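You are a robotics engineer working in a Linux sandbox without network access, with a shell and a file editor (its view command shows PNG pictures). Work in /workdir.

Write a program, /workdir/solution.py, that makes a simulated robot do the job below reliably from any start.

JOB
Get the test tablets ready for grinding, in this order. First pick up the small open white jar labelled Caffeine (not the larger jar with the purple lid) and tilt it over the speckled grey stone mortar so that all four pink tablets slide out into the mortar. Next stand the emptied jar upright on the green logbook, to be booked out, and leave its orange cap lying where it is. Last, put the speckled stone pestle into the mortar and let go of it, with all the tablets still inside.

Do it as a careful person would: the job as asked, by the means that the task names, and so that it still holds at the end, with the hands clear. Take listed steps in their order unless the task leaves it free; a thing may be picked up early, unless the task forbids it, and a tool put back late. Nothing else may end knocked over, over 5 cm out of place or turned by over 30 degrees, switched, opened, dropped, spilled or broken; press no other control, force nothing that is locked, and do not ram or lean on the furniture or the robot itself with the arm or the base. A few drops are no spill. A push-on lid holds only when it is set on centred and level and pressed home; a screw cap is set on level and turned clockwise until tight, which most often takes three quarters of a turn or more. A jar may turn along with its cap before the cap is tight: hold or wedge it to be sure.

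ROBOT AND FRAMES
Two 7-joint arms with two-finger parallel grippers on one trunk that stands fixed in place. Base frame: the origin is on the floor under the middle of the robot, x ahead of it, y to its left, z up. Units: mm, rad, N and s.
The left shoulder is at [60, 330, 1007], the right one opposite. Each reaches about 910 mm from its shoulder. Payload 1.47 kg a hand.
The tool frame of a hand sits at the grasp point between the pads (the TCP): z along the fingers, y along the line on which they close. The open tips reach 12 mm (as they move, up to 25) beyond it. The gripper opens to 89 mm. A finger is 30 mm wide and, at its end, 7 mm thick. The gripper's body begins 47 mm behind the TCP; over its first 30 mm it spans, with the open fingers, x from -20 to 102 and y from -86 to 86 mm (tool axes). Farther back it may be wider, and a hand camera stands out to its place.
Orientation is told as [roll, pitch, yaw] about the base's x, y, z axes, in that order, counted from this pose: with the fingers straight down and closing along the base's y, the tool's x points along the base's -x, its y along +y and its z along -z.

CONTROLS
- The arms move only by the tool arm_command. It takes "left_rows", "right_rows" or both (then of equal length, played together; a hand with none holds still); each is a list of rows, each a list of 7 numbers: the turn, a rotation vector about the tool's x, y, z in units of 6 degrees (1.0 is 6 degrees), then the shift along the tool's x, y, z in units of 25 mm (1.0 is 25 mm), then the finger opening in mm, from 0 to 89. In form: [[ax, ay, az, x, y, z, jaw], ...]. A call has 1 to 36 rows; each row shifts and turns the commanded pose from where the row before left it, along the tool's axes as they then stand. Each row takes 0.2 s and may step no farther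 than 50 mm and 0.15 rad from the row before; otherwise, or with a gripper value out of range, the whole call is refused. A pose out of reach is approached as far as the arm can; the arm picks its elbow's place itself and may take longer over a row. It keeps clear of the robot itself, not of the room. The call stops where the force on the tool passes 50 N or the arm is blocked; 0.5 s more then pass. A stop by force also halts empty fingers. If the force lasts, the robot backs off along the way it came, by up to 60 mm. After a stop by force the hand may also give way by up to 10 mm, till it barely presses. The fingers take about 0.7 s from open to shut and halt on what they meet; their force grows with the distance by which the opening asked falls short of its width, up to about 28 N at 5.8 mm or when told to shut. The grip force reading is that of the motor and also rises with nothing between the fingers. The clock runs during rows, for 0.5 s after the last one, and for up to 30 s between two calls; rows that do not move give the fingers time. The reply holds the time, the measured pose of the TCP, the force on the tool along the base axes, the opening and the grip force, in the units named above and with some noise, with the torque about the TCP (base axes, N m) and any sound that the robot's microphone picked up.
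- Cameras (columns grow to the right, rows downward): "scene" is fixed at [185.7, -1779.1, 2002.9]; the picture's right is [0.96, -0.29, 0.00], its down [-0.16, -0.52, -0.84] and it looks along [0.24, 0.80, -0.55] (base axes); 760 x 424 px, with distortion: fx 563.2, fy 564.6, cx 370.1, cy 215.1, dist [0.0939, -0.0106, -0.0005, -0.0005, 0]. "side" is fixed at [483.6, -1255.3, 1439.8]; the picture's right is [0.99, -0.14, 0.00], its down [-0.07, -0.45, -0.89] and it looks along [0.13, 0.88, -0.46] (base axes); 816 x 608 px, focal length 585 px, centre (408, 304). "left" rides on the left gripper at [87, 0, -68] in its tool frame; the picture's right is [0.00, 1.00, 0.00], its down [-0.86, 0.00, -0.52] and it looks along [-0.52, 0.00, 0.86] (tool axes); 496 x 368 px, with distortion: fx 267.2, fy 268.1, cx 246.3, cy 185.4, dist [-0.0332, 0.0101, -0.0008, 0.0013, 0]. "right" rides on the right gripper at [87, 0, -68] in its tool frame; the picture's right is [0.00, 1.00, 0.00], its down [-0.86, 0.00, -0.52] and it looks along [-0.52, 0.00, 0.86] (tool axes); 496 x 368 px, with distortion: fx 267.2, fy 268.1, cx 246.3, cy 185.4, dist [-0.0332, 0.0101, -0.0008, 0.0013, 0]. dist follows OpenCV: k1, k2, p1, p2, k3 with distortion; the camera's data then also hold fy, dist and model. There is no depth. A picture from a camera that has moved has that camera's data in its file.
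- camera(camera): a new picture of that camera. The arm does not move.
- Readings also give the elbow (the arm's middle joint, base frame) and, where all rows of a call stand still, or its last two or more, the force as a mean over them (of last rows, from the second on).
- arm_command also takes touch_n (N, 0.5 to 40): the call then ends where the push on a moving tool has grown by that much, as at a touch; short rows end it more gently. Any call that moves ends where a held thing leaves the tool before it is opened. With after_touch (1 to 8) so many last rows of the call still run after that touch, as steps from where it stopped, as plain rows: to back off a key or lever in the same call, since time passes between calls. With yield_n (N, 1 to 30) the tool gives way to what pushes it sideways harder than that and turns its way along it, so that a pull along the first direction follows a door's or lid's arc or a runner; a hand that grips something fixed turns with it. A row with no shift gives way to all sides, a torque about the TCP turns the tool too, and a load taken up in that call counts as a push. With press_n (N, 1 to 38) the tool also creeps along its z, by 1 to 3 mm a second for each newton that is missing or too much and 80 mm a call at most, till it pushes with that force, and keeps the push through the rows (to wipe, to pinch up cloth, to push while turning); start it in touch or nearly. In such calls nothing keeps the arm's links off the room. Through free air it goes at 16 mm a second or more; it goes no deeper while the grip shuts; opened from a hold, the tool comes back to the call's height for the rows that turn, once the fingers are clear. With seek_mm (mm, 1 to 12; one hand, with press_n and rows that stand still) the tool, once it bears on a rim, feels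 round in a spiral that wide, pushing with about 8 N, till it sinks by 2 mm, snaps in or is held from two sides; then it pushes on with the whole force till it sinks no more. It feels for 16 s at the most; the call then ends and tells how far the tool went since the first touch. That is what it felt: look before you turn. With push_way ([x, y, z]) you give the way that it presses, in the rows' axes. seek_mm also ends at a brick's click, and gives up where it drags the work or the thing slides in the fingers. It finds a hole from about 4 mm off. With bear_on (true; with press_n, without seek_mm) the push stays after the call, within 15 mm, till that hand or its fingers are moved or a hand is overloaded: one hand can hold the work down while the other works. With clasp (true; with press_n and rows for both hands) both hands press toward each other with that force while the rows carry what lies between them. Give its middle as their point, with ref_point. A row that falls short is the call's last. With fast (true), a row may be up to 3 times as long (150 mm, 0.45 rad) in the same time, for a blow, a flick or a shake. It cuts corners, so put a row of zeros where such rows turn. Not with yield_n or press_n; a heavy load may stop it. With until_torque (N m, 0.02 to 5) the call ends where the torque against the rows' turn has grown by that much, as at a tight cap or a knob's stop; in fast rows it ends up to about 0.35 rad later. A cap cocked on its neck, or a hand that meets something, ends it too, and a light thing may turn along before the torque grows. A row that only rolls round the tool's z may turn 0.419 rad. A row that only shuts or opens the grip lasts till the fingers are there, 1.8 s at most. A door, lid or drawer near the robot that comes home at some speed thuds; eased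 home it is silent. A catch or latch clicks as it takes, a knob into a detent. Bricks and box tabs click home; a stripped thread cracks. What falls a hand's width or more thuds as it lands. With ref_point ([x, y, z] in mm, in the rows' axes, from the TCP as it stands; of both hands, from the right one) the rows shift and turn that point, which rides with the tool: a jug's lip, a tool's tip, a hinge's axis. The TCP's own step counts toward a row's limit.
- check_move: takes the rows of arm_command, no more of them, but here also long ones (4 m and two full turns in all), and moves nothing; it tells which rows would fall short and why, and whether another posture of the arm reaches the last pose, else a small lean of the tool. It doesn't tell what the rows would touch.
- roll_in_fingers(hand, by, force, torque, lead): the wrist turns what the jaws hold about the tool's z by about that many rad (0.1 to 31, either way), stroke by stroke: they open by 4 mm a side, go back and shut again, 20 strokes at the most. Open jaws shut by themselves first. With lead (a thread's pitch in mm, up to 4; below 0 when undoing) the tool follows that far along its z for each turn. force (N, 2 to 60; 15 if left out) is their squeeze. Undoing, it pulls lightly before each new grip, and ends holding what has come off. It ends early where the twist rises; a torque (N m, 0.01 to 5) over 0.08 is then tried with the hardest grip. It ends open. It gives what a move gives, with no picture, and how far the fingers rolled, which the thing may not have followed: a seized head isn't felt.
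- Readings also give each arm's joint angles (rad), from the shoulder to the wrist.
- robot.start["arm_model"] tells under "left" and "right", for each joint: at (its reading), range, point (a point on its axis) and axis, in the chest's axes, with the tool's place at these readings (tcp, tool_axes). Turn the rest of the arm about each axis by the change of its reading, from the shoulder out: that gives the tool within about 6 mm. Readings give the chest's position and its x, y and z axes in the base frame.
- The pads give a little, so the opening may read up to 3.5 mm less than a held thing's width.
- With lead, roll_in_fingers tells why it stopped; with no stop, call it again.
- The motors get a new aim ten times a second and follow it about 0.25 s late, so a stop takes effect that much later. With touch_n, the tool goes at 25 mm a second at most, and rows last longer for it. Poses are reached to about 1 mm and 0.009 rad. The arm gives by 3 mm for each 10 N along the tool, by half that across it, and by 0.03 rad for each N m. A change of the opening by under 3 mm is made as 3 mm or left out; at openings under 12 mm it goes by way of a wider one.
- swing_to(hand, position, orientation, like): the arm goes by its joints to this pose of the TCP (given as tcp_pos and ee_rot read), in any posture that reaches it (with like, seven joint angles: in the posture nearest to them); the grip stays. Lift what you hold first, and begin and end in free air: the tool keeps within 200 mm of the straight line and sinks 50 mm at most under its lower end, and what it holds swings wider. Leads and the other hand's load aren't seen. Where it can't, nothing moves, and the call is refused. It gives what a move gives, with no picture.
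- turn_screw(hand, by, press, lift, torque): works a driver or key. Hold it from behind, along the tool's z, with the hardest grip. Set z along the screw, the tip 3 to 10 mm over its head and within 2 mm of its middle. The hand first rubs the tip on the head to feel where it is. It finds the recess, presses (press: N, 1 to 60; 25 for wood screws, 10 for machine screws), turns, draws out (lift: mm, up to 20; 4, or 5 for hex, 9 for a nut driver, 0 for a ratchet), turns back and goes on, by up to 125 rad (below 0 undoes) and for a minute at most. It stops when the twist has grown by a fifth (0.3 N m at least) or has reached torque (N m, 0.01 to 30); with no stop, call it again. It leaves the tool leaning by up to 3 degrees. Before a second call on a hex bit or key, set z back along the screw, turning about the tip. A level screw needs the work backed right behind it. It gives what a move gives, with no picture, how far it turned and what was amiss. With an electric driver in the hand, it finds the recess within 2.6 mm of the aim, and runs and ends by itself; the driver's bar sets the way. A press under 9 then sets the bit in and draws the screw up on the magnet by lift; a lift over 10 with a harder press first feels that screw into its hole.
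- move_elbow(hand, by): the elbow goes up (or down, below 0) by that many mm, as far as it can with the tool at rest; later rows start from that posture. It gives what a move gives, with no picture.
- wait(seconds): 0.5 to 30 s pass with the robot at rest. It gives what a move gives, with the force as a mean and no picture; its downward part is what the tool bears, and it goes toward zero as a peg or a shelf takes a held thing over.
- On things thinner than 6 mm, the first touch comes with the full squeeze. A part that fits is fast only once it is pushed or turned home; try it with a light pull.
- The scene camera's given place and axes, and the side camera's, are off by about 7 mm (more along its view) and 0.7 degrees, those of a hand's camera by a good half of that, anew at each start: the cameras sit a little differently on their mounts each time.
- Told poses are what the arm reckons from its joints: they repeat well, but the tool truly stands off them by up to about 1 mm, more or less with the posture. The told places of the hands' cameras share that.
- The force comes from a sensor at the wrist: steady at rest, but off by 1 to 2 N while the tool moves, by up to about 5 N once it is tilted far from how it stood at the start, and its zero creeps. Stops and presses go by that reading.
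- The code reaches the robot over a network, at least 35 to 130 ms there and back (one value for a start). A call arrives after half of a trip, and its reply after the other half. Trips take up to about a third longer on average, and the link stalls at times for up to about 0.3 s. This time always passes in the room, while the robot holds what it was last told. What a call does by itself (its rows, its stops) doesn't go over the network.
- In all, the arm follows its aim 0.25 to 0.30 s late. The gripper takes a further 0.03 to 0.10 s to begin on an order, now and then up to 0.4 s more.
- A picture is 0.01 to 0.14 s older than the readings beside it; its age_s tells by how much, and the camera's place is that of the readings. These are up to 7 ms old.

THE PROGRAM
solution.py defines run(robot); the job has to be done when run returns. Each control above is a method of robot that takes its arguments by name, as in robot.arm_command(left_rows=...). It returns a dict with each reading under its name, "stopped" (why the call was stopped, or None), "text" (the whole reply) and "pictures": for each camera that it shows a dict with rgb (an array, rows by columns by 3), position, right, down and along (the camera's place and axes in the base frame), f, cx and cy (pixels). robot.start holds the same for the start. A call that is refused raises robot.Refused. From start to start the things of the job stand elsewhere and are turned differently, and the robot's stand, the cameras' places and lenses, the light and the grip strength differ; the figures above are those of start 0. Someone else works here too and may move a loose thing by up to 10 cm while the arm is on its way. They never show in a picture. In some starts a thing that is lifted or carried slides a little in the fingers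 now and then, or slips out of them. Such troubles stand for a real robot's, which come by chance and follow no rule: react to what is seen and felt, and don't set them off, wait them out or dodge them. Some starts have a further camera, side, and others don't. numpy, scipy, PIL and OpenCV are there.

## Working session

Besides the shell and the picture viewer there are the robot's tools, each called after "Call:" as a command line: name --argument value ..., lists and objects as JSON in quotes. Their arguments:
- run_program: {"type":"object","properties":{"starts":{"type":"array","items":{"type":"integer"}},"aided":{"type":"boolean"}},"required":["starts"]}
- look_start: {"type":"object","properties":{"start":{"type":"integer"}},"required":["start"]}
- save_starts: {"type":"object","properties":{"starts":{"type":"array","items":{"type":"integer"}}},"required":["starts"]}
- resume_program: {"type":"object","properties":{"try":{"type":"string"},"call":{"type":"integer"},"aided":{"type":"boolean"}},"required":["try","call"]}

Start 0 reads:
time: 0.0
left_tcp_pos: [382.3, 83.8, 1201.6]
left_ee_rot: [0.0, 0.0, -0.002]
left_contact_force: [0.0, 0.0, 0.0]
left_ft_torque: [0.0, 0.0, 0.0]
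left_finger_gap: 89.0
left_grip_force: 0.1
left_joint angles: [0.597, -0.147, 0.049, 1.518, 0.007, 1.77, -2.496]
left_elbow: [66.1, 322.9, 1304.9]
right_tcp_pos: [338.9, -196.7, 1245.5]
right_ee_rot: [0.002, -0.002, -0.002]
right_contact_force: [0.0, 0.0, 0.0]
right_ft_torque: [0.0, 0.0, 0.0]
right_finger_gap: 89.0
right_grip_force: 0.0
right_joint angles: [1.339, -0.489, -0.527, 1.58, -0.26, 1.977, -2.382]
right_elbow: [63.0, -431.0, 1287.0]
chest position: [0.0, 0.1, 1007.0]
chest axes: [[1.0, -0.0002, 0.0], [0.0002, 1.0, 0.0], [0.0, 0.0, 1.0]]
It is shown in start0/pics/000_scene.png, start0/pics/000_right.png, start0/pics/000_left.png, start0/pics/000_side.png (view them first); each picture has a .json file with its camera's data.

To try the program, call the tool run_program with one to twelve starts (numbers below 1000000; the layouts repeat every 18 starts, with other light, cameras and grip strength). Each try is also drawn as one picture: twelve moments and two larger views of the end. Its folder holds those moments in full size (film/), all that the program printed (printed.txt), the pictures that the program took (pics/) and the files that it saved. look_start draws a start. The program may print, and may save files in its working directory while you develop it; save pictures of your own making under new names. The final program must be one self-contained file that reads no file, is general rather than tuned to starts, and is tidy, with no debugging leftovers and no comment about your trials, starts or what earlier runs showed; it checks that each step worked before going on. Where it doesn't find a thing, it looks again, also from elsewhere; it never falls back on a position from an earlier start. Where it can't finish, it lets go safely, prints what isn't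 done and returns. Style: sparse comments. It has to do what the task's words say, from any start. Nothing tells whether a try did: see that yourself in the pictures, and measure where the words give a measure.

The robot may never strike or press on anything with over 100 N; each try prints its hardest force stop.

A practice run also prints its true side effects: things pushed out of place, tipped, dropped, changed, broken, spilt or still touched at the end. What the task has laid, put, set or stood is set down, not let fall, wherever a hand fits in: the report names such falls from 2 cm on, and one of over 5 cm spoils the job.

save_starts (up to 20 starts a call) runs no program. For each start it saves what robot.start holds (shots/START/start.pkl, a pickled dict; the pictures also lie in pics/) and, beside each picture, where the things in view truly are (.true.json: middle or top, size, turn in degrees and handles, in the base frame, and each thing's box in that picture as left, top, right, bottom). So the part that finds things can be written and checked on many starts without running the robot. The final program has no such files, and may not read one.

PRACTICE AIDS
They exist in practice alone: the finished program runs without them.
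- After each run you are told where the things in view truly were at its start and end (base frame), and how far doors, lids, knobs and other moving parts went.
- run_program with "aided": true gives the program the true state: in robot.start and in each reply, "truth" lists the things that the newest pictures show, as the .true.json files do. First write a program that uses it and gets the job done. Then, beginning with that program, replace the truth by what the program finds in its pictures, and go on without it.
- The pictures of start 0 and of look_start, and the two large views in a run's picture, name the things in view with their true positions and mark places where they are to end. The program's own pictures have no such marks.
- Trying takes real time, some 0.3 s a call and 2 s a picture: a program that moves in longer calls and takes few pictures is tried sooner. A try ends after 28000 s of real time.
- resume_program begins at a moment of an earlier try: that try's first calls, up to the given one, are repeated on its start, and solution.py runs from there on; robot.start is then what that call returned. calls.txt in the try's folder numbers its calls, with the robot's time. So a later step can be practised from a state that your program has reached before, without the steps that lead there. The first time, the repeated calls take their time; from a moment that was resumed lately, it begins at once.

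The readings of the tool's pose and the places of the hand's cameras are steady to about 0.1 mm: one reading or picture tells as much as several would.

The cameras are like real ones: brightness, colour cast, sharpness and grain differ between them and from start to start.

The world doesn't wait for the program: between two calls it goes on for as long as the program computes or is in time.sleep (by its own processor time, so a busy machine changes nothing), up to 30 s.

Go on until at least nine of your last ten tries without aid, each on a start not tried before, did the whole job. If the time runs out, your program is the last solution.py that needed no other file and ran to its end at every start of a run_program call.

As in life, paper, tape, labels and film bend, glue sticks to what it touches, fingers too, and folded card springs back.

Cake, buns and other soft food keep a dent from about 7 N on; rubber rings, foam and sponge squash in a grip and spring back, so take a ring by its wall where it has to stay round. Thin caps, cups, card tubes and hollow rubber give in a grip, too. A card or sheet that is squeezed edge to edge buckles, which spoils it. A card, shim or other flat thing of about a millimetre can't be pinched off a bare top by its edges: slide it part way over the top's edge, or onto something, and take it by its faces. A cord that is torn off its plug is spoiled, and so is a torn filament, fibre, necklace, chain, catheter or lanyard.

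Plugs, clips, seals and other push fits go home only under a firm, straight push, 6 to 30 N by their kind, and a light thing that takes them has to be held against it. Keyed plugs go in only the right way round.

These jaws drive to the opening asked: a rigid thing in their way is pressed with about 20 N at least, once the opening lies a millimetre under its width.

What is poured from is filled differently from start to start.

```bash
cd /workdir; ls -laR . | head -50; cat start0/pics/*.json; nproc; free -g; python3 -c "import cv2, scipy, numpy; print(cv2.__version__, scipy.__version__, numpy.__version__)"; pip list 2>/dev/null
```

```text
.:
total 16
drwxr-xr-x  4 agent agent 4096 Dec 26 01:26 .
drwxr-xr-x 22 root  root  4096 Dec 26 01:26 ..
drwxr-xr-x  2 agent agent 4096 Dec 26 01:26 pics
drwxr-xr-x  3 agent agent 4096 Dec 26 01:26 start0

./pics:
total 8
drwxr-xr-x 2 agent agent 4096 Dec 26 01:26 .
drwxr-xr-x 4 agent agent 4096 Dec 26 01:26 ..

./start0:
total 12
drwxr-xr-x 3 agent agent 4096 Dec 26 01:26 .
drwxr-xr-x 4 agent agent 4096 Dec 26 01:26 ..
drwxr-xr-x 2 agent agent 4096 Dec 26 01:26 pics

./start0/pics:
total 1560
drwxr-xr-x 2 agent agent   4096 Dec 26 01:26 .
drwxr-xr-x 3 agent agent   4096 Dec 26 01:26 ..
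-rw-r--r-- 1 agent agent    272 Jan  1  1970 000_left.json
-rw-r--r-- 1 agent agent 196287 Jan  1  1970 000_left.png
-rw-r--r-- 1 agent agent    273 Jan  1  1970 000_right.json
-rw-r--r-- 1 agent agent 205586 Jan  1  1970 000_right.png
-rw-r--r-- 1 agent agent    274 Jan  1  1970 000_scene.json
-rw-r--r-- 1 agent agent 532101 Jan  1  1970 000_scene.png
-rw-r--r-- 1 agent agent    198 Jan  1  1970 000_side.json
-rw-r--r-- 1 agent agent 633799 Jan  1  1970 000_side.png
{"position": [296.1, 83.5, 1269.1], "right": [0.0012, 1.0, 0.0006], "down": [0.8563, -0.0013, 0.5165], "along": [0.5165, -0.0001, -0.8563], "f": 267.2, "cx": 246.3, "cy": 185.4, "fy": 268.1, "dist": [-0.0332, 0.0101, -0.0008, 0.0013, 0], "model": "radial", "age_s": 0.132}{"position": [251.4, -196.5, 1313.0], "right": [0.0012, 1.0, 0.0028], "down": [0.8554, -0.0025, 0.5178], "along": [0.5179, 0.0018, -0.8554], "f": 267.2, "cx": 246.3, "cy": 185.4, "fy": 268.1, "dist": [-0.0332, 0.0101, -0.0008, 0.0013, 0], "model": "radial", "age_s": 0.125}{"position": [185.7, -1779.1, 2002.9], "right": [0.958, -0.2866, 0.0], "down": [-0.1568, -0.524, -0.8371], "along": [0.2399, 0.802, -0.547], "f": 563.2, "cx": 370.1, "cy": 215.1, "fy": 564.6, "dist": [0.0939, -0.0106, -0.0005, -0.0005, 0], "model": "radial", "age_s": 0.113}{"position": [483.6, -1255.3, 1439.8], "right": [0.9894, -0.1449, 0.0], "down": [-0.0666, -0.4545, -0.8883], "along": [0.1287, 0.8789, -0.4593], "f": 585.3, "cx": 408.0, "cy": 304.0, "age_s": 0.125}2
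               total        used        free      shared  buff/cache   available
Mem:               3           0           3           0           0           3
Swap:              0           0           0
4.12.0 1.16.1 2.3.5
```

View /workdir/start0/pics/000_scene.png

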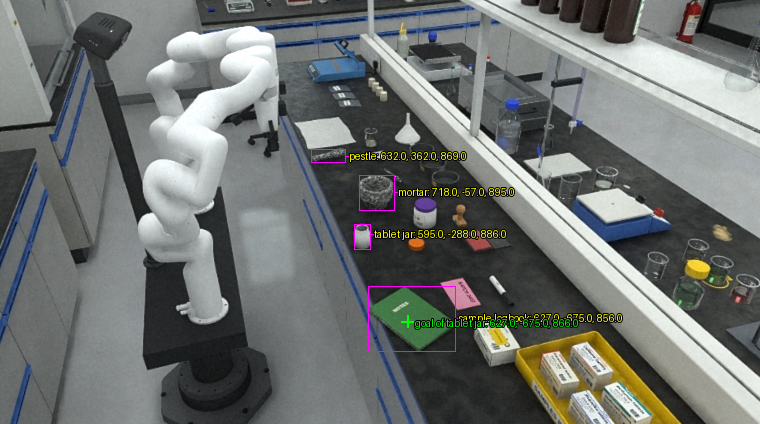

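View /workdir/start0/pics/000_side.png

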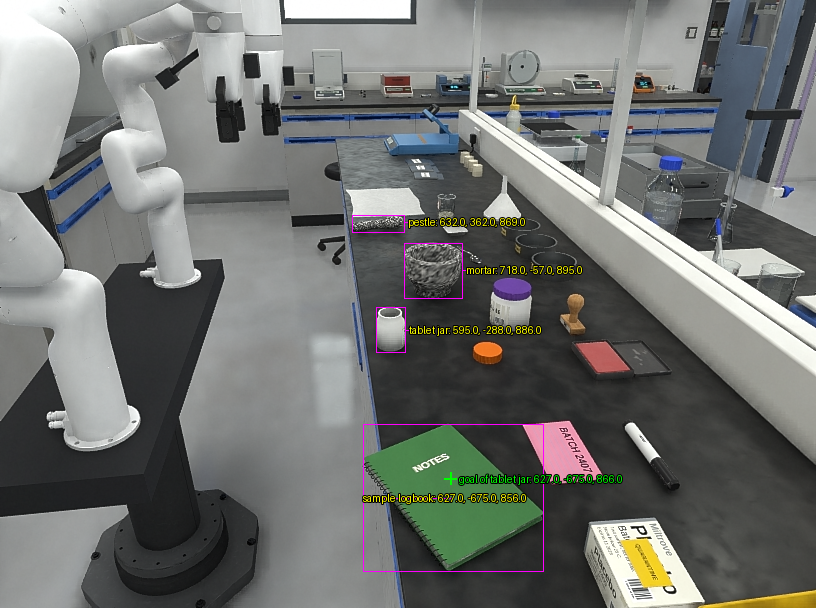

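View /workdir/start0/pics/000_left.png

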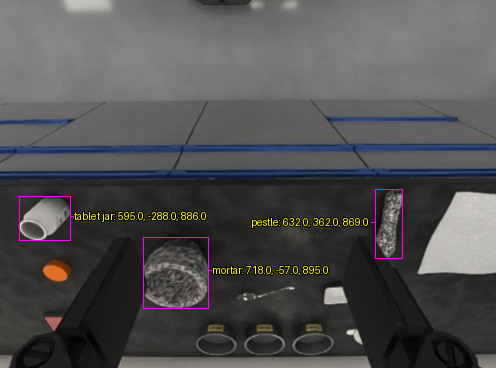

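View /workdir/start0/pics/000_right.png

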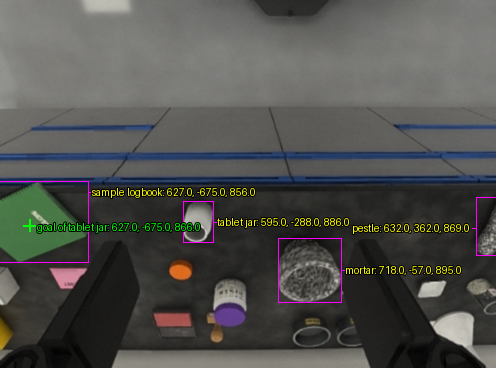

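Call:
save_starts --starts '[0,1,2,3,4,5,6,7,8,9,10,11,12,13,14,15,16,17]'

```text
shots/0: start.pkl, pics/000_scene.true.json, pics/000_right.true.json, pics/000_left.true.json, pics/000_side.true.json
shots/1: start.pkl, pics/000_scene.true.json, pics/000_right.true.json, pics/000_left.true.json, pics/000_side.true.json
shots/2: start.pkl, pics/000_scene.true.json, pics/000_right.true.json, pics/000_left.true.json, pics/000_side.true.json
shots/3: start.pkl, pics/000_scene.true.json, pics/000_right.true.json, pics/000_left.true.json, pics/000_side.true.json
shots/4: start.pkl, pics/000_scene.true.json, pics/000_right.true.json, pics/000_left.true.json, pics/000_side.true.json
shots/5: start.pkl, pics/000_scene.true.json, pics/000_right.true.json, pics/000_left.true.json, pics/000_side.true.json
shots/6: start.pkl, pics/000_scene.true.json, pics/000_right.true.json, pics/000_left.true.json, pics/000_side.true.json
shots/7: start.pkl, pics/000_scene.true.json, pics/000_right.true.json, pics/000_left.true.json, pics/000_side.true.json
shots/8: start.pkl, pics/000_scene.true.json, pics/000_right.true.json, pics/000_left.true.json, pics/000_side.true.json
shots/9: start.pkl, pics/000_scene.true.json, pics/000_right.true.json, pics/000_left.true.json, pics/000_side.true.json
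shots/10: start.pkl, pics/000_scene.true.json, pics/000_right.true.json, pics/000_left.true.json, pics/000_side.true.json
shots/11: start.pkl, pics/000_scene.true.json, pics/000_right.true.json, pics/000_left.true.json, pics/000_side.true.json
shots/12: start.pkl, pics/000_scene.true.json, pics/000_right.true.json, pics/000_left.true.json, pics/000_side.true.json
shots/13: start.pkl, pics/000_scene.true.json, pics/000_right.true.json, pics/000_left.true.json, pics/000_side.true.json
shots/14: start.pkl, pics/000_scene.true.json, pics/000_right.true.json, pics/000_left.true.json, pics/000_side.true.json
shots/15: start.pkl, pics/000_scene.true.json, pics/000_right.true.json, pics/000_left.true.json, pics/000_side.true.json
shots/16: start.pkl, pics/000_scene.true.json, pics/000_right.true.json, pics/000_left.true.json, pics/000_side.true.json
shots/17: start.pkl, pics/000_scene.true.json, pics/000_right.true.json, pics/000_left.true.json, pics/000_side.true.json
```

```bash
cd /workdir; ls shots/0 shots/0/pics; cat shots/0/pics/000_scene.true.json; echo; python3 -c "
import pickle
s=pickle.load(open('shots/0/start.pkl','rb'))
for k,v in s.items():
    if k=='pictures':
        for c,p in v.items(): print(c,{a:(b if a!='rgb' else b.shape) for a,b in p.items()})
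    else: print(k,repr(v))
"
```

```text
shots/0:
pics
start.pkl

shots/0/pics:
000_left.json
000_left.png
000_left.true.json
000_right.json
000_right.png
000_right.true.json
000_scene.json
000_scene.png
000_scene.true.json
000_side.json
000_side.png
000_side.true.json
{"time_s": 0.0, "things": [{"name": "tablet jar", "centre": [595.0, -288.0, 886.0], "size": [54.0, 54.0, 72.0], "yaw": 120.0, "tilt": 0, "foot_top_z": [850.0, 922.0], "box": [354, 224, 370, 249]}, {"name": "mortar", "centre": [718.0, -57.0, 895.0], "size": [130.0, 127.0, 90.0], "yaw": -176.0, "tilt": 0, "foot_top_z": [850.0, 940.0], "box": [359, 175, 394, 210]}, {"name": "sample logbook", "centre": [627.0, -675.0, 856.0], "size": [155.0, 210.0, 13.0], "yaw": 24.0, "tilt": 0, "foot_top_z": [850.0, 863.0], "box": [368, 286, 455, 351]}, {"name": "pestle", "centre": [632.0, 362.0, 869.0], "size": [151.0, 39.0, 39.0], "yaw": 6.0, "tilt": 0, "foot_top_z": [850.0, 889.0], "handles": [[602.0, 359.0, 866.0]], "box": [311, 149, 345, 162]}]}
stopped None
text 'time: 0.0\nleft_tcp_pos: [382.3, 83.8, 1201.6]\nleft_ee_rot: [0.0, 0.0, -0.002]\nleft_contact_force: [0.0, 0.0, 0.0]\nleft_ft_torque: [0.0, 0.0, 0.0]\nleft_finger_gap: 89.0\nleft_grip_force: 0.1\nleft_joint angles: [0.597, -0.147, 0.049, 1.518, 0.007, 1.77, -2.496]\nleft_elbow: [66.1, 322.9, 1304.9]\nright_tcp_pos: [338.9, -196.7, 1245.5]\nright_ee_rot: [0.002, -0.002, -0.002]\nright_contact_force: [0.0, 0.0, 0.0]\nright_ft_torque: [0.0, 0.0, 0.0]\nright_finger_gap: 89.0\nright_grip_force: 0.0\nright_joint angles: [1.339, -0.489, -0.527, 1.58, -0.26, 1.977, -2.382]\nright_elbow: [63.0, -431.0, 1287.0]\nchest position: [0.0, 0.1, 1007.0]\nchest axes: [[1.0, -0.0002, 0.0], [0.0002, 1.0, 0.0], [0.0, 0.0, 1.0]]'
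time 0.0
left_tcp_pos [382.3, 83.8, 1201.6]
left_ee_rot [0.0, 0.0, -0.002]
left_contact_force [0.0, 0.0, 0.0]
left_ft_torque [0.0, 0.0, 0.0]
left_finger_gap 89.0
left_grip_force 0.1
left_joint angles [0.597, -0.147, 0.049, 1.518, 0.007, 1.77, -2.496]
left_elbow [66.1, 322.9, 1304.9]
right_tcp_pos [338.9, -196.7, 1245.5]
right_ee_rot [0.002, -0.002, -0.002]
right_contact_force [0.0, 0.0, 0.0]
right_ft_torque [0.0, 0.0, 0.0]
right_finger_gap 89.0
right_grip_force 0.0
right_joint angles [1.339, -0.489, -0.527, 1.58, -0.26, 1.977, -2.382]
right_elbow [63.0, -431.0, 1287.0]
chest position [0.0, 0.1, 1007.0]
chest axes [[1.0, -0.0002, 0.0], [0.0002, 1.0, 0.0], [0.0, 0.0, 1.0]]
scene {'position': array([  185.7, -1779.1,  2002.9]), 'right': array([ 0.958 , -0.2866,  0.    ]), 'down': array([-0.1568, -0.524 , -0.8371]), 'along': array([ 0.2399,  0.802 , -0.547 ]), 'f': 563.2, 'cx': 370.1, 'cy': 215.1, 'fy': 564.6, 'dist': array([ 0.0939, -0.0106, -0.0005, -0.0005,  0.    ]), 'model': 'radial', 'age_s': 0.113, 'rgb': (424, 760, 3)}
right {'position': array([ 251.4, -196.5, 1313. ]), 'right': array([0.0012, 1.    , 0.0028]), 'down': array([ 0.8554, -0.0025,  0.5178]), 'along': array([ 0.5179,  0.0018, -0.8554]), 'f': 267.2, 'cx': 246.3, 'cy': 185.4, 'fy': 268.1, 'dist': array([-0.0332,  0.0101, -0.0008,  0.0013,  0.    ]), 'model': 'radial', 'age_s': 0.125, 'rgb': (368, 496, 3)}
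left {'position': array([ 296.1,   83.5, 1269.1]), 'right': array([1.2e-03, 1.0e+00, 6.0e-04]), 'down': array([ 0.8563, -0.0013,  0.5165]), 'along': array([ 5.165e-01, -1.000e-04, -8.563e-01]), 'f': 267.2, 'cx': 246.3, 'cy': 185.4, 'fy': 268.1, 'dist': array([-0.0332,  0.0101, -0.0008,  0.0013,  0.    ]), 'model': 'radial', 'age_s': 0.132, 'rgb': (368, 496, 3)}
side {'position': array([  483.6, -1255.3,  1439.8]), 'right': array([ 0.9894, -0.1449,  0.    ]), 'down': array([-0.0666, -0.4545, -0.8883]), 'along': array([ 0.1287,  0.8789, -0.4593]), 'f': 585.3, 'cx': 408.0, 'cy': 304.0, 'age_s': 0.125, 'rgb': (608, 816, 3)}
arm_model {'left': {'at': [0.5962, -0.14678, 0.04887, 1.51809, 0.00698, 1.76941, -2.49652], 'range': [[-3.05433, 3.05433], [-2.02458, 2.05949], [-3.05433, 3.05433], [-0.05236, 3.15905], [-3.05433, 3.05433], [-1.65806, 3.10669], [-3.05433, 3.05433]], 'point': [[60.0, 330.0, 0.0], [60.0, 330.0, 0.0], [24.6, 354.1, 289.9], [66.0, 322.8, 297.5], [321.5, 129.5, 441.3], [321.5, 129.5, 441.3], [382.3, 83.7, 344.3]], 'axis': [[0.0, 0.0, -1.0], [0.5615, 0.8275, 0.0], [0.121, -0.0821, -0.9893], [0.6008, 0.7994, 0.0071], [-0.7827, 0.5901, -0.1979], [0.6019, 0.7986, 0.0003], [-0.0007, 0.0001, 1.0]], 'slides': [False, False, False, False, False, False, False], 'tcp': [382.4, 83.7, 194.5], 'tool_axes': [[-1.0, 0.0008, -0.0007], [0.0008, 1.0, -0.0001], [0.0007, -0.0001, -1.0]]}, 'right': {'at': [1.33867, -0.48799, -0.52691, 1.57882, -0.2597, 1.97711, -2.38185], 'range': [[-3.05433, 3.05433], [-2.02458, 2.05949], [-3.05433, 3.05433], [-0.05236, 3.15905], [-3.05433, 3.05433], [-1.65806, 3.10669], [-3.05433, 3.05433]], 'point': [[60.0, -330.0, 0.0], [60.0, -330.0, 0.0], [28.4, -463.7, 258.8], [63.3, -430.7, 280.1], [283.5, -249.6, 485.1], [283.5, -249.6, 485.1], [338.8, -197.1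, 388.3]], 'axis': [[0.0, 0.0, 1.0], [-0.9732, 0.23, 0.0], [-0.1078, -0.4562, 0.8833], [-0.739, 0.6311, 0.2358], [0.6659, 0.631, 0.398], [-0.6879, 0.7258, 0.0002], [0.0021, 0.0023, -1.0]], 'slides': [False, False, False, False, False, False, False], 'tcp': [339.1, -196.7, 238.6], 'tool_axes': [[-1.0, 0.0012, -0.0021], [0.0012, 1.0, 0.0023], [0.0021, 0.0023, -1.0]]}}
```

```bash
cd /workdir; python3 -c "
import pickle,json,glob
for i in range(18):
    s=pickle.load(open(f'shots/{i}/start.pkl','rb'))
    print(i,s['left_tcp_pos'],s['right_tcp_pos'],s.get('chest'),{c:(p['rgb'].shape,p['position'],round(p['f'])) for c,p in s['pictures'].items() if c in('scene','side')})
    th={}
    for f in glob.glob(f'shots/{i}/pics/*.true.json'):
        d=json.load(open(f))
        for t in (d if isinstance(d,list) else d.get('things',d)):
            th[t['name']]=t
    for n,t in sorted(th.items()): print('    ',{k:v for k,v in t.items() if k!='box'})
"
```

```text
0 [382.3, 83.8, 1201.6] [338.9, -196.7, 1245.5] None {'scene': ((424, 760, 3), array([  185.7, -1779.1,  2002.9]), 563), 'side': ((608, 816, 3), array([  483.6, -1255.3,  1439.8]), 585)}
     {'name': 'mortar', 'centre': [718.0, -57.0, 895.0], 'size': [130.0, 127.0, 90.0], 'yaw': -176.0, 'tilt': 0, 'foot_top_z': [850.0, 940.0]}
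     {'name': 'pestle', 'centre': [632.0, 362.0, 869.0], 'size': [151.0, 39.0, 39.0], 'yaw': 6.0, 'tilt': 0, 'foot_top_z': [850.0, 889.0], 'handles': [[602.0, 359.0, 866.0]]}
     {'name': 'sample logbook', 'centre': [627.0, -675.0, 856.0], 'size': [155.0, 210.0, 13.0], 'yaw': 24.0, 'tilt': 0, 'foot_top_z': [850.0, 863.0]}
     {'name': 'tablet jar', 'centre': [595.0, -288.0, 886.0], 'size': [54.0, 54.0, 72.0], 'yaw': 120.0, 'tilt': 0, 'foot_top_z': [850.0, 922.0]}
1 [385.0, 71.6, 1200.8] [337.4, -198.2, 1267.3] None {'scene': ((424, 760, 3), array([ 846.3, -127.1, 2037.6]), 563), 'side': ((608, 816, 3), array([  815.5, -1076.6,  1329.6]), 584)}
     {'name': 'mortar', 'centre': [647.0, 0.0, 895.0], 'size': [130.0, 127.0, 90.0], 'yaw': 55.0, 'tilt': 0, 'foot_top_z': [850.0, 940.0]}
     {'name': 'pestle', 'centre': [728.0, 268.0, 869.0], 'size': [151.0, 39.0, 39.0], 'yaw': 159.0, 'tilt': 0, 'foot_top_z': [850.0, 889.0], 'handles': [[756.0, 257.0, 866.0]]}
     {'name': 'sample logbook', 'centre': [616.0, -503.0, 856.0], 'size': [155.0, 210.0, 13.0], 'yaw': 170.0, 'tilt': 0, 'foot_top_z': [850.0, 863.0]}
     {'name': 'tablet', 'centre': [669.0, -185.0, 857.0], 'size': [15.0, 15.0, 6.0], 'yaw': 126.0, 'tilt': 0, 'foot_top_z': [854.0, 860.0]}
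     {'name': 'tablet jar', 'centre': [668.0, -172.0, 886.0], 'size': [54.0, 54.0, 72.0], 'yaw': 11.0, 'tilt': 0, 'foot_top_z': [850.0, 922.0]}
2 [314.5, 61.4, 1259.8] [351.7, -171.9, 1249.4] None {'scene': ((424, 760, 3), array([  46.7, -833.5, 1614.3]), 504), 'side': ((608, 816, 3), array([1075.2, -930.5, 1379.4]), 576)}
     {'name': 'mortar', 'centre': [623.0, -19.0, 895.0], 'size': [130.0, 127.0, 90.0], 'yaw': 113.0, 'tilt': 0, 'foot_top_z': [850.0, 940.0]}
     {'name': 'pestle', 'centre': [705.0, 169.0, 869.0], 'size': [151.0, 39.0, 39.0], 'yaw': 95.0, 'tilt': 0, 'foot_top_z': [850.0, 889.0], 'handles': [[707.0, 139.0, 866.0]]}
     {'name': 'sample logbook', 'centre': [645.0, -463.0, 856.0], 'size': [155.0, 210.0, 13.0], 'yaw': 25.0, 'tilt': 0, 'foot_top_z': [850.0, 863.0]}
     {'name': 'tablet jar', 'centre': [577.0, -156.0, 886.0], 'size': [54.0, 54.0, 72.0], 'yaw': 104.0, 'tilt': 0, 'foot_top_z': [850.0, 922.0]}
3 [306.7, 91.8, 1244.2] [340.3, -193.6, 1237.4] None {'scene': ((424, 760, 3), array([ 995.7, -288.4, 1903.9]), 438), 'side': ((608, 816, 3), array([1109.7, -761.7, 1285.2]), 616)}
     {'name': 'mortar', 'centre': [550.0, 25.0, 895.0], 'size': [130.0, 127.0, 90.0], 'yaw': 10.0, 'tilt': 0, 'foot_top_z': [850.0, 940.0]}
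     {'name': 'pestle', 'centre': [530.0, 360.0, 869.0], 'size': [151.0, 39.0, 39.0], 'yaw': -87.0, 'tilt': 0, 'foot_top_z': [850.0, 889.0], 'handles': [[529.0, 390.0, 866.0]]}
     {'name': 'sample logbook', 'centre': [592.0, -378.0, 856.0], 'size': [155.0, 210.0, 13.0], 'yaw': 88.0, 'tilt': 0, 'foot_top_z': [850.0, 863.0]}
     {'name': 'tablet jar', 'centre': [538.0, -191.0, 886.0], 'size': [54.0, 54.0, 72.0], 'yaw': -46.0, 'tilt': 0, 'foot_top_z': [850.0, 922.0]}
4 [344.6, 187.4, 1249.6] [314.8, -59.4, 1230.9] None {'scene': ((424, 760, 3), array([ 249.5,  607.9, 1853.5]), 466), 'side': ((608, 816, 3), array([ 969.1,  841.1, 1457.5]), 736)}
     {'name': 'mortar', 'centre': [675.0, 187.0, 895.0], 'size': [130.0, 127.0, 90.0], 'yaw': -159.0, 'tilt': 0, 'foot_top_z': [850.0, 940.0]}
     {'name': 'pestle', 'centre': [619.0, 412.0, 869.0], 'size': [151.0, 39.0, 39.0], 'yaw': 19.0, 'tilt': 0, 'foot_top_z': [850.0, 889.0], 'handles': [[591.0, 402.0, 866.0]]}
     {'name': 'sample logbook', 'centre': [681.0, -364.0, 856.0], 'size': [155.0, 210.0, 13.0], 'yaw': -18.0, 'tilt': 0, 'foot_top_z': [850.0, 863.0]}
     {'name': 'tablet jar', 'centre': [548.0, 10.0, 886.0], 'size': [54.0, 54.0, 72.0], 'yaw': -150.0, 'tilt': 0, 'foot_top_z': [850.0, 922.0]}
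5 [369.8, 129.3, 1237.0] [342.5, -190.0, 1244.2] None {'scene': ((424, 760, 3), array([ 963.1, -908.6, 1587.7]), 363), 'side': ((608, 816, 3), array([  35.8, 1034. , 1573.4]), 835)}
     {'name': 'mortar', 'centre': [722.0, 33.0, 895.0], 'size': [130.0, 127.0, 90.0], 'yaw': -13.0, 'tilt': 0, 'foot_top_z': [850.0, 940.0]}
     {'name': 'pestle', 'centre': [706.0, 316.0, 869.0], 'size': [151.0, 39.0, 39.0], 'yaw': 162.0, 'tilt': 0, 'foot_top_z': [850.0, 889.0], 'handles': [[734.0, 307.0, 866.0]]}
     {'name': 'sample logbook', 'centre': [648.0, -490.0, 856.0], 'size': [155.0, 210.0, 13.0], 'yaw': 171.0, 'tilt': 0, 'foot_top_z': [850.0, 863.0]}
     {'name': 'tablet jar', 'centre': [580.0, -206.0, 886.0], 'size': [54.0, 54.0, 72.0], 'yaw': 168.0, 'tilt': 0, 'foot_top_z': [850.0, 922.0]}
6 [333.4, 205.5, 1229.2] [306.2, -93.8, 1261.1] None {'scene': ((424, 760, 3), array([ 930. ,   34.9, 2028.2]), 563), 'side': ((608, 816, 3), array([1082.7, -797.8, 1470.4]), 553)}
     {'name': 'mortar', 'centre': [642.0, 111.0, 895.0], 'size': [130.0, 127.0, 90.0], 'yaw': 107.0, 'tilt': 0, 'foot_top_z': [850.0, 940.0]}
     {'name': 'pestle', 'centre': [640.0, 308.0, 869.0], 'size': [151.0, 39.0, 39.0], 'yaw': -66.0, 'tilt': 0, 'foot_top_z': [850.0, 889.0], 'handles': [[628.0, 335.0, 866.0]]}
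     {'name': 'sample logbook', 'centre': [792.0, -319.0, 856.0], 'size': [155.0, 210.0, 13.0], 'yaw': -3.0, 'tilt': 0, 'foot_top_z': [850.0, 863.0]}
     {'name': 'tablet', 'centre': [687.0, -30.0, 857.0], 'size': [15.0, 15.0, 6.0], 'yaw': 106.0, 'tilt': 0, 'foot_top_z': [854.0, 860.0]}
     {'name': 'tablet jar', 'centre': [690.0, -18.0, 886.0], 'size': [54.0, 54.0, 72.0], 'yaw': -9.0, 'tilt': 0, 'foot_top_z': [850.0, 922.0]}
7 [312.4, 71.0, 1234.4] [304.1, -246.3, 1253.8] None {'scene': ((424, 760, 3), array([ 327. ,  668. , 1578.3]), 430), 'side': ((608, 816, 3), array([  34.7, -926. , 1425.5]), 734)}
     {'name': 'mortar', 'centre': [636.0, -57.0, 895.0], 'size': [130.0, 127.0, 90.0], 'yaw': 145.0, 'tilt': 0, 'foot_top_z': [850.0, 940.0]}
     {'name': 'pestle', 'centre': [589.0, 221.0, 869.0], 'size': [151.0, 39.0, 39.0], 'yaw': -140.0, 'tilt': 0, 'foot_top_z': [850.0, 889.0], 'handles': [[612.0, 240.0, 866.0]]}
     {'name': 'sample logbook', 'centre': [576.0, -476.0, 856.0], 'size': [155.0, 210.0, 13.0], 'yaw': -168.0, 'tilt': 0, 'foot_top_z': [850.0, 863.0]}
     {'name': 'tablet jar', 'centre': [587.0, -296.0, 886.0], 'size': [54.0, 54.0, 72.0], 'yaw': -111.0, 'tilt': 0, 'foot_top_z': [850.0, 922.0]}
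8 [385.1, 70.1, 1201.1] [330.5, -210.0, 1222.0] None {'scene': ((424, 760, 3), array([ 721. , -751.5, 1960. ]), 323), 'side': ((608, 816, 3), array([  98.3,  806.7, 1283.2]), 751)}
     {'name': 'mortar', 'centre': [612.0, -57.0, 895.0], 'size': [130.0, 127.0, 90.0], 'yaw': -50.0, 'tilt': 0, 'foot_top_z': [850.0, 940.0]}
     {'name': 'pestle', 'centre': [613.0, 301.0, 869.0], 'size': [151.0, 39.0, 39.0], 'yaw': 101.0, 'tilt': 0, 'foot_top_z': [850.0, 889.0], 'handles': [[618.0, 271.0, 866.0]]}
     {'name': 'sample logbook', 'centre': [639.0, -570.0, 856.0], 'size': [155.0, 210.0, 13.0], 'yaw': 68.0, 'tilt': 0, 'foot_top_z': [850.0, 863.0]}
     {'name': 'tablet jar', 'centre': [582.0, -350.0, 886.0], 'size': [54.0, 54.0, 72.0], 'yaw': -69.0, 'tilt': 0, 'foot_top_z': [850.0, 922.0]}
9 [363.9, 144.5, 1200.9] [340.9, -193.0, 1271.2] None {'scene': ((424, 760, 3), array([1244.1, -563.8, 1854. ]), 394), 'side': ((608, 816, 3), array([  596.8, -1176. ,  1363.7]), 618)}
     {'name': 'mortar', 'centre': [725.0, 14.0, 895.0], 'size': [130.0, 127.0, 90.0], 'yaw': 78.0, 'tilt': 0, 'foot_top_z': [850.0, 940.0]}
     {'name': 'pestle', 'centre': [757.0, 405.0, 869.0], 'size': [151.0, 39.0, 39.0], 'yaw': -147.0, 'tilt': 0, 'foot_top_z': [850.0, 889.0], 'handles': [[782.0, 421.0, 866.0]]}
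     {'name': 'sample logbook', 'centre': [690.0, -548.0, 856.0], 'size': [155.0, 210.0, 13.0], 'yaw': 46.0, 'tilt': 0, 'foot_top_z': [850.0, 863.0]}
     {'name': 'tablet jar', 'centre': [713.0, -197.0, 886.0], 'size': [54.0, 54.0, 72.0], 'yaw': 52.0, 'tilt': 0, 'foot_top_z': [850.0, 922.0]}
10 [311.2, 75.4, 1245.2] [264.8, -180.8, 1322.6] None {'scene': ((424, 760, 3), array([ 707.9, -785. , 1776.1]), 372), 'side': ((608, 816, 3), array([ -116.9, -1192.9,  1493.7]), 835)}
     {'name': 'mortar', 'centre': [614.0, -14.0, 895.0], 'size': [130.0, 127.0, 90.0], 'yaw': 107.0, 'tilt': 0, 'foot_top_z': [850.0, 940.0]}
     {'name': 'pestle', 'centre': [731.0, 250.0, 869.0], 'size': [151.0, 39.0, 39.0], 'yaw': -46.0, 'tilt': 0, 'foot_top_z': [850.0, 889.0], 'handles': [[710.0, 272.0, 866.0]]}
     {'name': 'sample logbook', 'centre': [631.0, -453.0, 856.0], 'size': [155.0, 210.0, 13.0], 'yaw': 93.0, 'tilt': 0, 'foot_top_z': [850.0, 863.0]}
     {'name': 'tablet jar', 'centre': [604.0, -158.0, 886.0], 'size': [54.0, 54.0, 72.0], 'yaw': 97.0, 'tilt': 0, 'foot_top_z': [850.0, 922.0]}
11 [379.3, 97.1, 1230.0] [225.7, -572.7, 1308.5] None {'scene': ((424, 760, 3), array([1067.1, -548.8, 1864.1]), 419), 'side': ((608, 816, 3), array([ 725.1,  743. , 1479.1]), 588)}
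     {'name': 'mortar', 'centre': [672.0, -14.0, 895.0], 'size': [130.0, 127.0, 90.0], 'yaw': -177.0, 'tilt': 0, 'foot_top_z': [850.0, 940.0]}
     {'name': 'pestle', 'centre': [641.0, 232.0, 869.0], 'size': [151.0, 39.0, 39.0], 'yaw': -122.0, 'tilt': 0, 'foot_top_z': [850.0, 889.0], 'handles': [[657.0, 257.0, 866.0]]}
     {'name': 'sample logbook', 'centre': [636.0, -528.0, 856.0], 'size': [155.0, 210.0, 13.0], 'yaw': -172.0, 'tilt': 0, 'foot_top_z': [850.0, 863.0]}
     {'name': 'tablet', 'centre': [803.0, -432.0, 857.0], 'size': [15.0, 15.0, 6.0], 'yaw': 1.0, 'tilt': 0, 'foot_top_z': [854.0, 860.0]}
     {'name': 'tablet jar', 'centre': [814.0, -438.0, 886.0], 'size': [54.0, 54.0, 72.0], 'yaw': -114.0, 'tilt': 0, 'foot_top_z': [850.0, 922.0]}
12 [370.1, 129.2, 1236.0] [297.9, -117.5, 1294.4] None {'scene': ((424, 760, 3), array([ 1176.7, -1356.5,  2107.5]), 563), 'side': ((608, 816, 3), array([ 986.7, -890.6, 1472.3]), 549)}
     {'name': 'mortar', 'centre': [632.0, 107.0, 895.0], 'size': [130.0, 127.0, 90.0], 'yaw': 173.0, 'tilt': 0, 'foot_top_z': [850.0, 940.0]}
     {'name': 'pestle', 'centre': [718.0, 360.0, 869.0], 'size': [151.0, 39.0, 39.0], 'yaw': 175.0, 'tilt': 0, 'foot_top_z': [850.0, 889.0], 'handles': [[748.0, 357.0, 866.0]]}
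     {'name': 'sample logbook', 'centre': [734.0, -382.0, 856.0], 'size': [155.0, 210.0, 13.0], 'yaw': 76.0, 'tilt': 0, 'foot_top_z': [850.0, 863.0]}
     {'name': 'tablet jar', 'centre': [851.0, -112.0, 886.0], 'size': [54.0, 54.0, 72.0], 'yaw': -101.0, 'tilt': 0, 'foot_top_z': [850.0, 922.0]}
13 [316.1, 52.7, 1223.9] [310.4, -238.3, 1281.3] None {'scene': ((424, 760, 3), array([1124.2, -580.6, 1772.2]), 386), 'side': ((608, 816, 3), array([ 298.8,  672. , 1290.2]), 678)}
     {'name': 'mortar', 'centre': [646.0, -23.0, 895.0], 'size': [130.0, 127.0, 90.0], 'yaw': 82.0, 'tilt': 0, 'foot_top_z': [850.0, 940.0]}
     {'name': 'pestle', 'centre': [695.0, 137.0, 869.0], 'size': [151.0, 39.0, 39.0], 'yaw': -122.0, 'tilt': 0, 'foot_top_z': [850.0, 889.0], 'handles': [[711.0, 162.0, 866.0]]}
     {'name': 'sample logbook', 'centre': [642.0, -513.0, 856.0], 'size': [155.0, 210.0, 13.0], 'yaw': -96.0, 'tilt': 0, 'foot_top_z': [850.0, 863.0]}
     {'name': 'tablet jar', 'centre': [848.0, -276.0, 886.0], 'size': [54.0, 54.0, 72.0], 'yaw': 136.0, 'tilt': 0, 'foot_top_z': [850.0, 922.0]}
14 [458.6, 58.9, 1258.3] [263.5, -181.7, 1315.9] None {'scene': ((424, 760, 3), array([ 231.1, -969.6, 1601.9]), 474), 'side': ((608, 816, 3), array([  51.3,  669.3, 1279.5]), 800)}
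     {'name': 'mortar', 'centre': [671.0, -46.0, 895.0], 'size': [130.0, 127.0, 90.0], 'yaw': 6.0, 'tilt': 0, 'foot_top_z': [850.0, 940.0]}
     {'name': 'pestle', 'centre': [631.0, 161.0, 869.0], 'size': [151.0, 39.0, 39.0], 'yaw': -72.0, 'tilt': 0, 'foot_top_z': [850.0, 889.0], 'handles': [[622.0, 190.0, 866.0]]}
     {'name': 'sample logbook', 'centre': [639.0, -468.0, 856.0], 'size': [155.0, 210.0, 13.0], 'yaw': -20.0, 'tilt': 0, 'foot_top_z': [850.0, 863.0]}
     {'name': 'tablet jar', 'centre': [574.0, -242.0, 886.0], 'size': [54.0, 54.0, 72.0], 'yaw': -156.0, 'tilt': 0, 'foot_top_z': [850.0, 922.0]}
15 [312.6, 71.6, 1277.5] [337.4, -198.5, 1268.6] None {'scene': ((424, 760, 3), array([ 853.7, -115.5, 1985.3]), 563), 'side': ((608, 816, 3), array([ 787.8, 1000.5, 1316.9]), 835)}
     {'name': 'mortar', 'centre': [552.0, -19.0, 895.0], 'size': [130.0, 127.0, 90.0], 'yaw': 4.0, 'tilt': 0, 'foot_top_z': [850.0, 940.0]}
     {'name': 'pestle', 'centre': [644.0, 98.0, 869.0], 'size': [151.0, 39.0, 39.0], 'yaw': 10.0, 'tilt': 0, 'foot_top_z': [850.0, 889.0], 'handles': [[615.0, 93.0, 866.0]]}
     {'name': 'sample logbook', 'centre': [587.0, -581.0, 856.0], 'size': [155.0, 210.0, 13.0], 'yaw': -104.0, 'tilt': 0, 'foot_top_z': [850.0, 863.0]}
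     {'name': 'tablet', 'centre': [658.0, -162.0, 857.0], 'size': [15.0, 15.0, 6.0], 'yaw': 151.0, 'tilt': 0, 'foot_top_z': [854.0, 860.0]}
     {'name': 'tablet jar', 'centre': [662.0, -150.0, 886.0], 'size': [54.0, 54.0, 72.0], 'yaw': 76.0, 'tilt': 0, 'foot_top_z': [850.0, 922.0]}
16 [307.2, 91.0, 1247.5] [323.0, -220.7, 1252.6] None {'scene': ((424, 760, 3), array([1022.3,  209.1, 1809.9]), 445), 'side': ((608, 816, 3), array([  91.2,  896.7, 1570.7]), 835)}
     {'name': 'mortar', 'centre': [659.0, -17.0, 895.0], 'size': [130.0, 127.0, 90.0], 'yaw': -165.0, 'tilt': 0, 'foot_top_z': [850.0, 940.0]}
     {'name': 'pestle', 'centre': [671.0, 189.0, 869.0], 'size': [151.0, 39.0, 39.0], 'yaw': -173.0, 'tilt': 0, 'foot_top_z': [850.0, 889.0], 'handles': [[701.0, 192.0, 866.0]]}
     {'name': 'sample logbook', 'centre': [634.0, -440.0, 856.0], 'size': [155.0, 210.0, 13.0], 'yaw': -171.0, 'tilt': 0, 'foot_top_z': [850.0, 863.0]}
     {'name': 'tablet', 'centre': [817.0, -104.0, 857.0], 'size': [15.0, 15.0, 6.0], 'yaw': 173.0, 'tilt': 0, 'foot_top_z': [854.0, 860.0]}
     {'name': 'tablet jar', 'centre': [826.0, -95.0, 886.0], 'size': [54.0, 54.0, 72.0], 'yaw': 138.0, 'tilt': 0, 'foot_top_z': [850.0, 922.0]}
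17 [349.3, 177.0, 1261.7] [377.5, -103.0, 1200.5] None {'scene': ((424, 760, 3), array([ 876. ,  414.1, 1883.2]), 529), 'side': ((608, 816, 3), array([ 230.1, -979.8, 1242.1]), 803)}
     {'name': 'mortar', 'centre': [571.0, 146.0, 895.0], 'size': [130.0, 127.0, 90.0], 'yaw': 49.0, 'tilt': 0, 'foot_top_z': [850.0, 940.0]}
     {'name': 'pestle', 'centre': [567.0, 310.0, 869.0], 'size': [151.0, 39.0, 39.0], 'yaw': 16.0, 'tilt': 0, 'foot_top_z': [850.0, 889.0], 'handles': [[538.0, 302.0, 866.0]]}
     {'name': 'sample logbook', 'centre': [701.0, -378.0, 856.0], 'size': [155.0, 210.0, 13.0], 'yaw': 5.0, 'tilt': 0, 'foot_top_z': [850.0, 863.0]}
     {'name': 'tablet', 'centre': [690.0, -17.0, 857.0], 'size': [15.0, 15.0, 6.0], 'yaw': -100.0, 'tilt': 0, 'foot_top_z': [854.0, 860.0]}
     {'name': 'tablet jar', 'centre': [692.0, -5.0, 886.0], 'size': [54.0, 54.0, 72.0], 'yaw': -95.0, 'tilt': 0, 'foot_top_z': [850.0, 922.0]}
```

```bash
cd /workdir; mkdir -p v; python3 -c "
import pickle,cv2,numpy as np
S=[pickle.load(open(f'shots/{i}/start.pkl','rb')) for i in range(18)]
def mont(cam,idx,cols,name,sc=1):
    ims=[]
    for i in idx:
        im=S[i]['pictures'][cam]['rgb'][:,:,::-1].copy()
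        im=cv2.resize(im,None,fx=sc,fy=sc)
        cv2.putText(im,str(i),(5,25),0,0.9,(0,255,255),2); ims.append(im)
    cv2.imwrite(name,np.vstack([np.hstack(ims[r:r+cols]) for r in range(0,len(ims),cols)]))
mont('scene',range(0,6),2,'v/sc0.png');mont('scene',range(6,12),2,'v/sc1.png');mont('scene',range(12,18),2,'v/sc2.png')
mont('right',range(0,9),3,'v/r0.png');mont('right',range(9,18),3,'v/r1.png')
"
```

```text
(no output)
```

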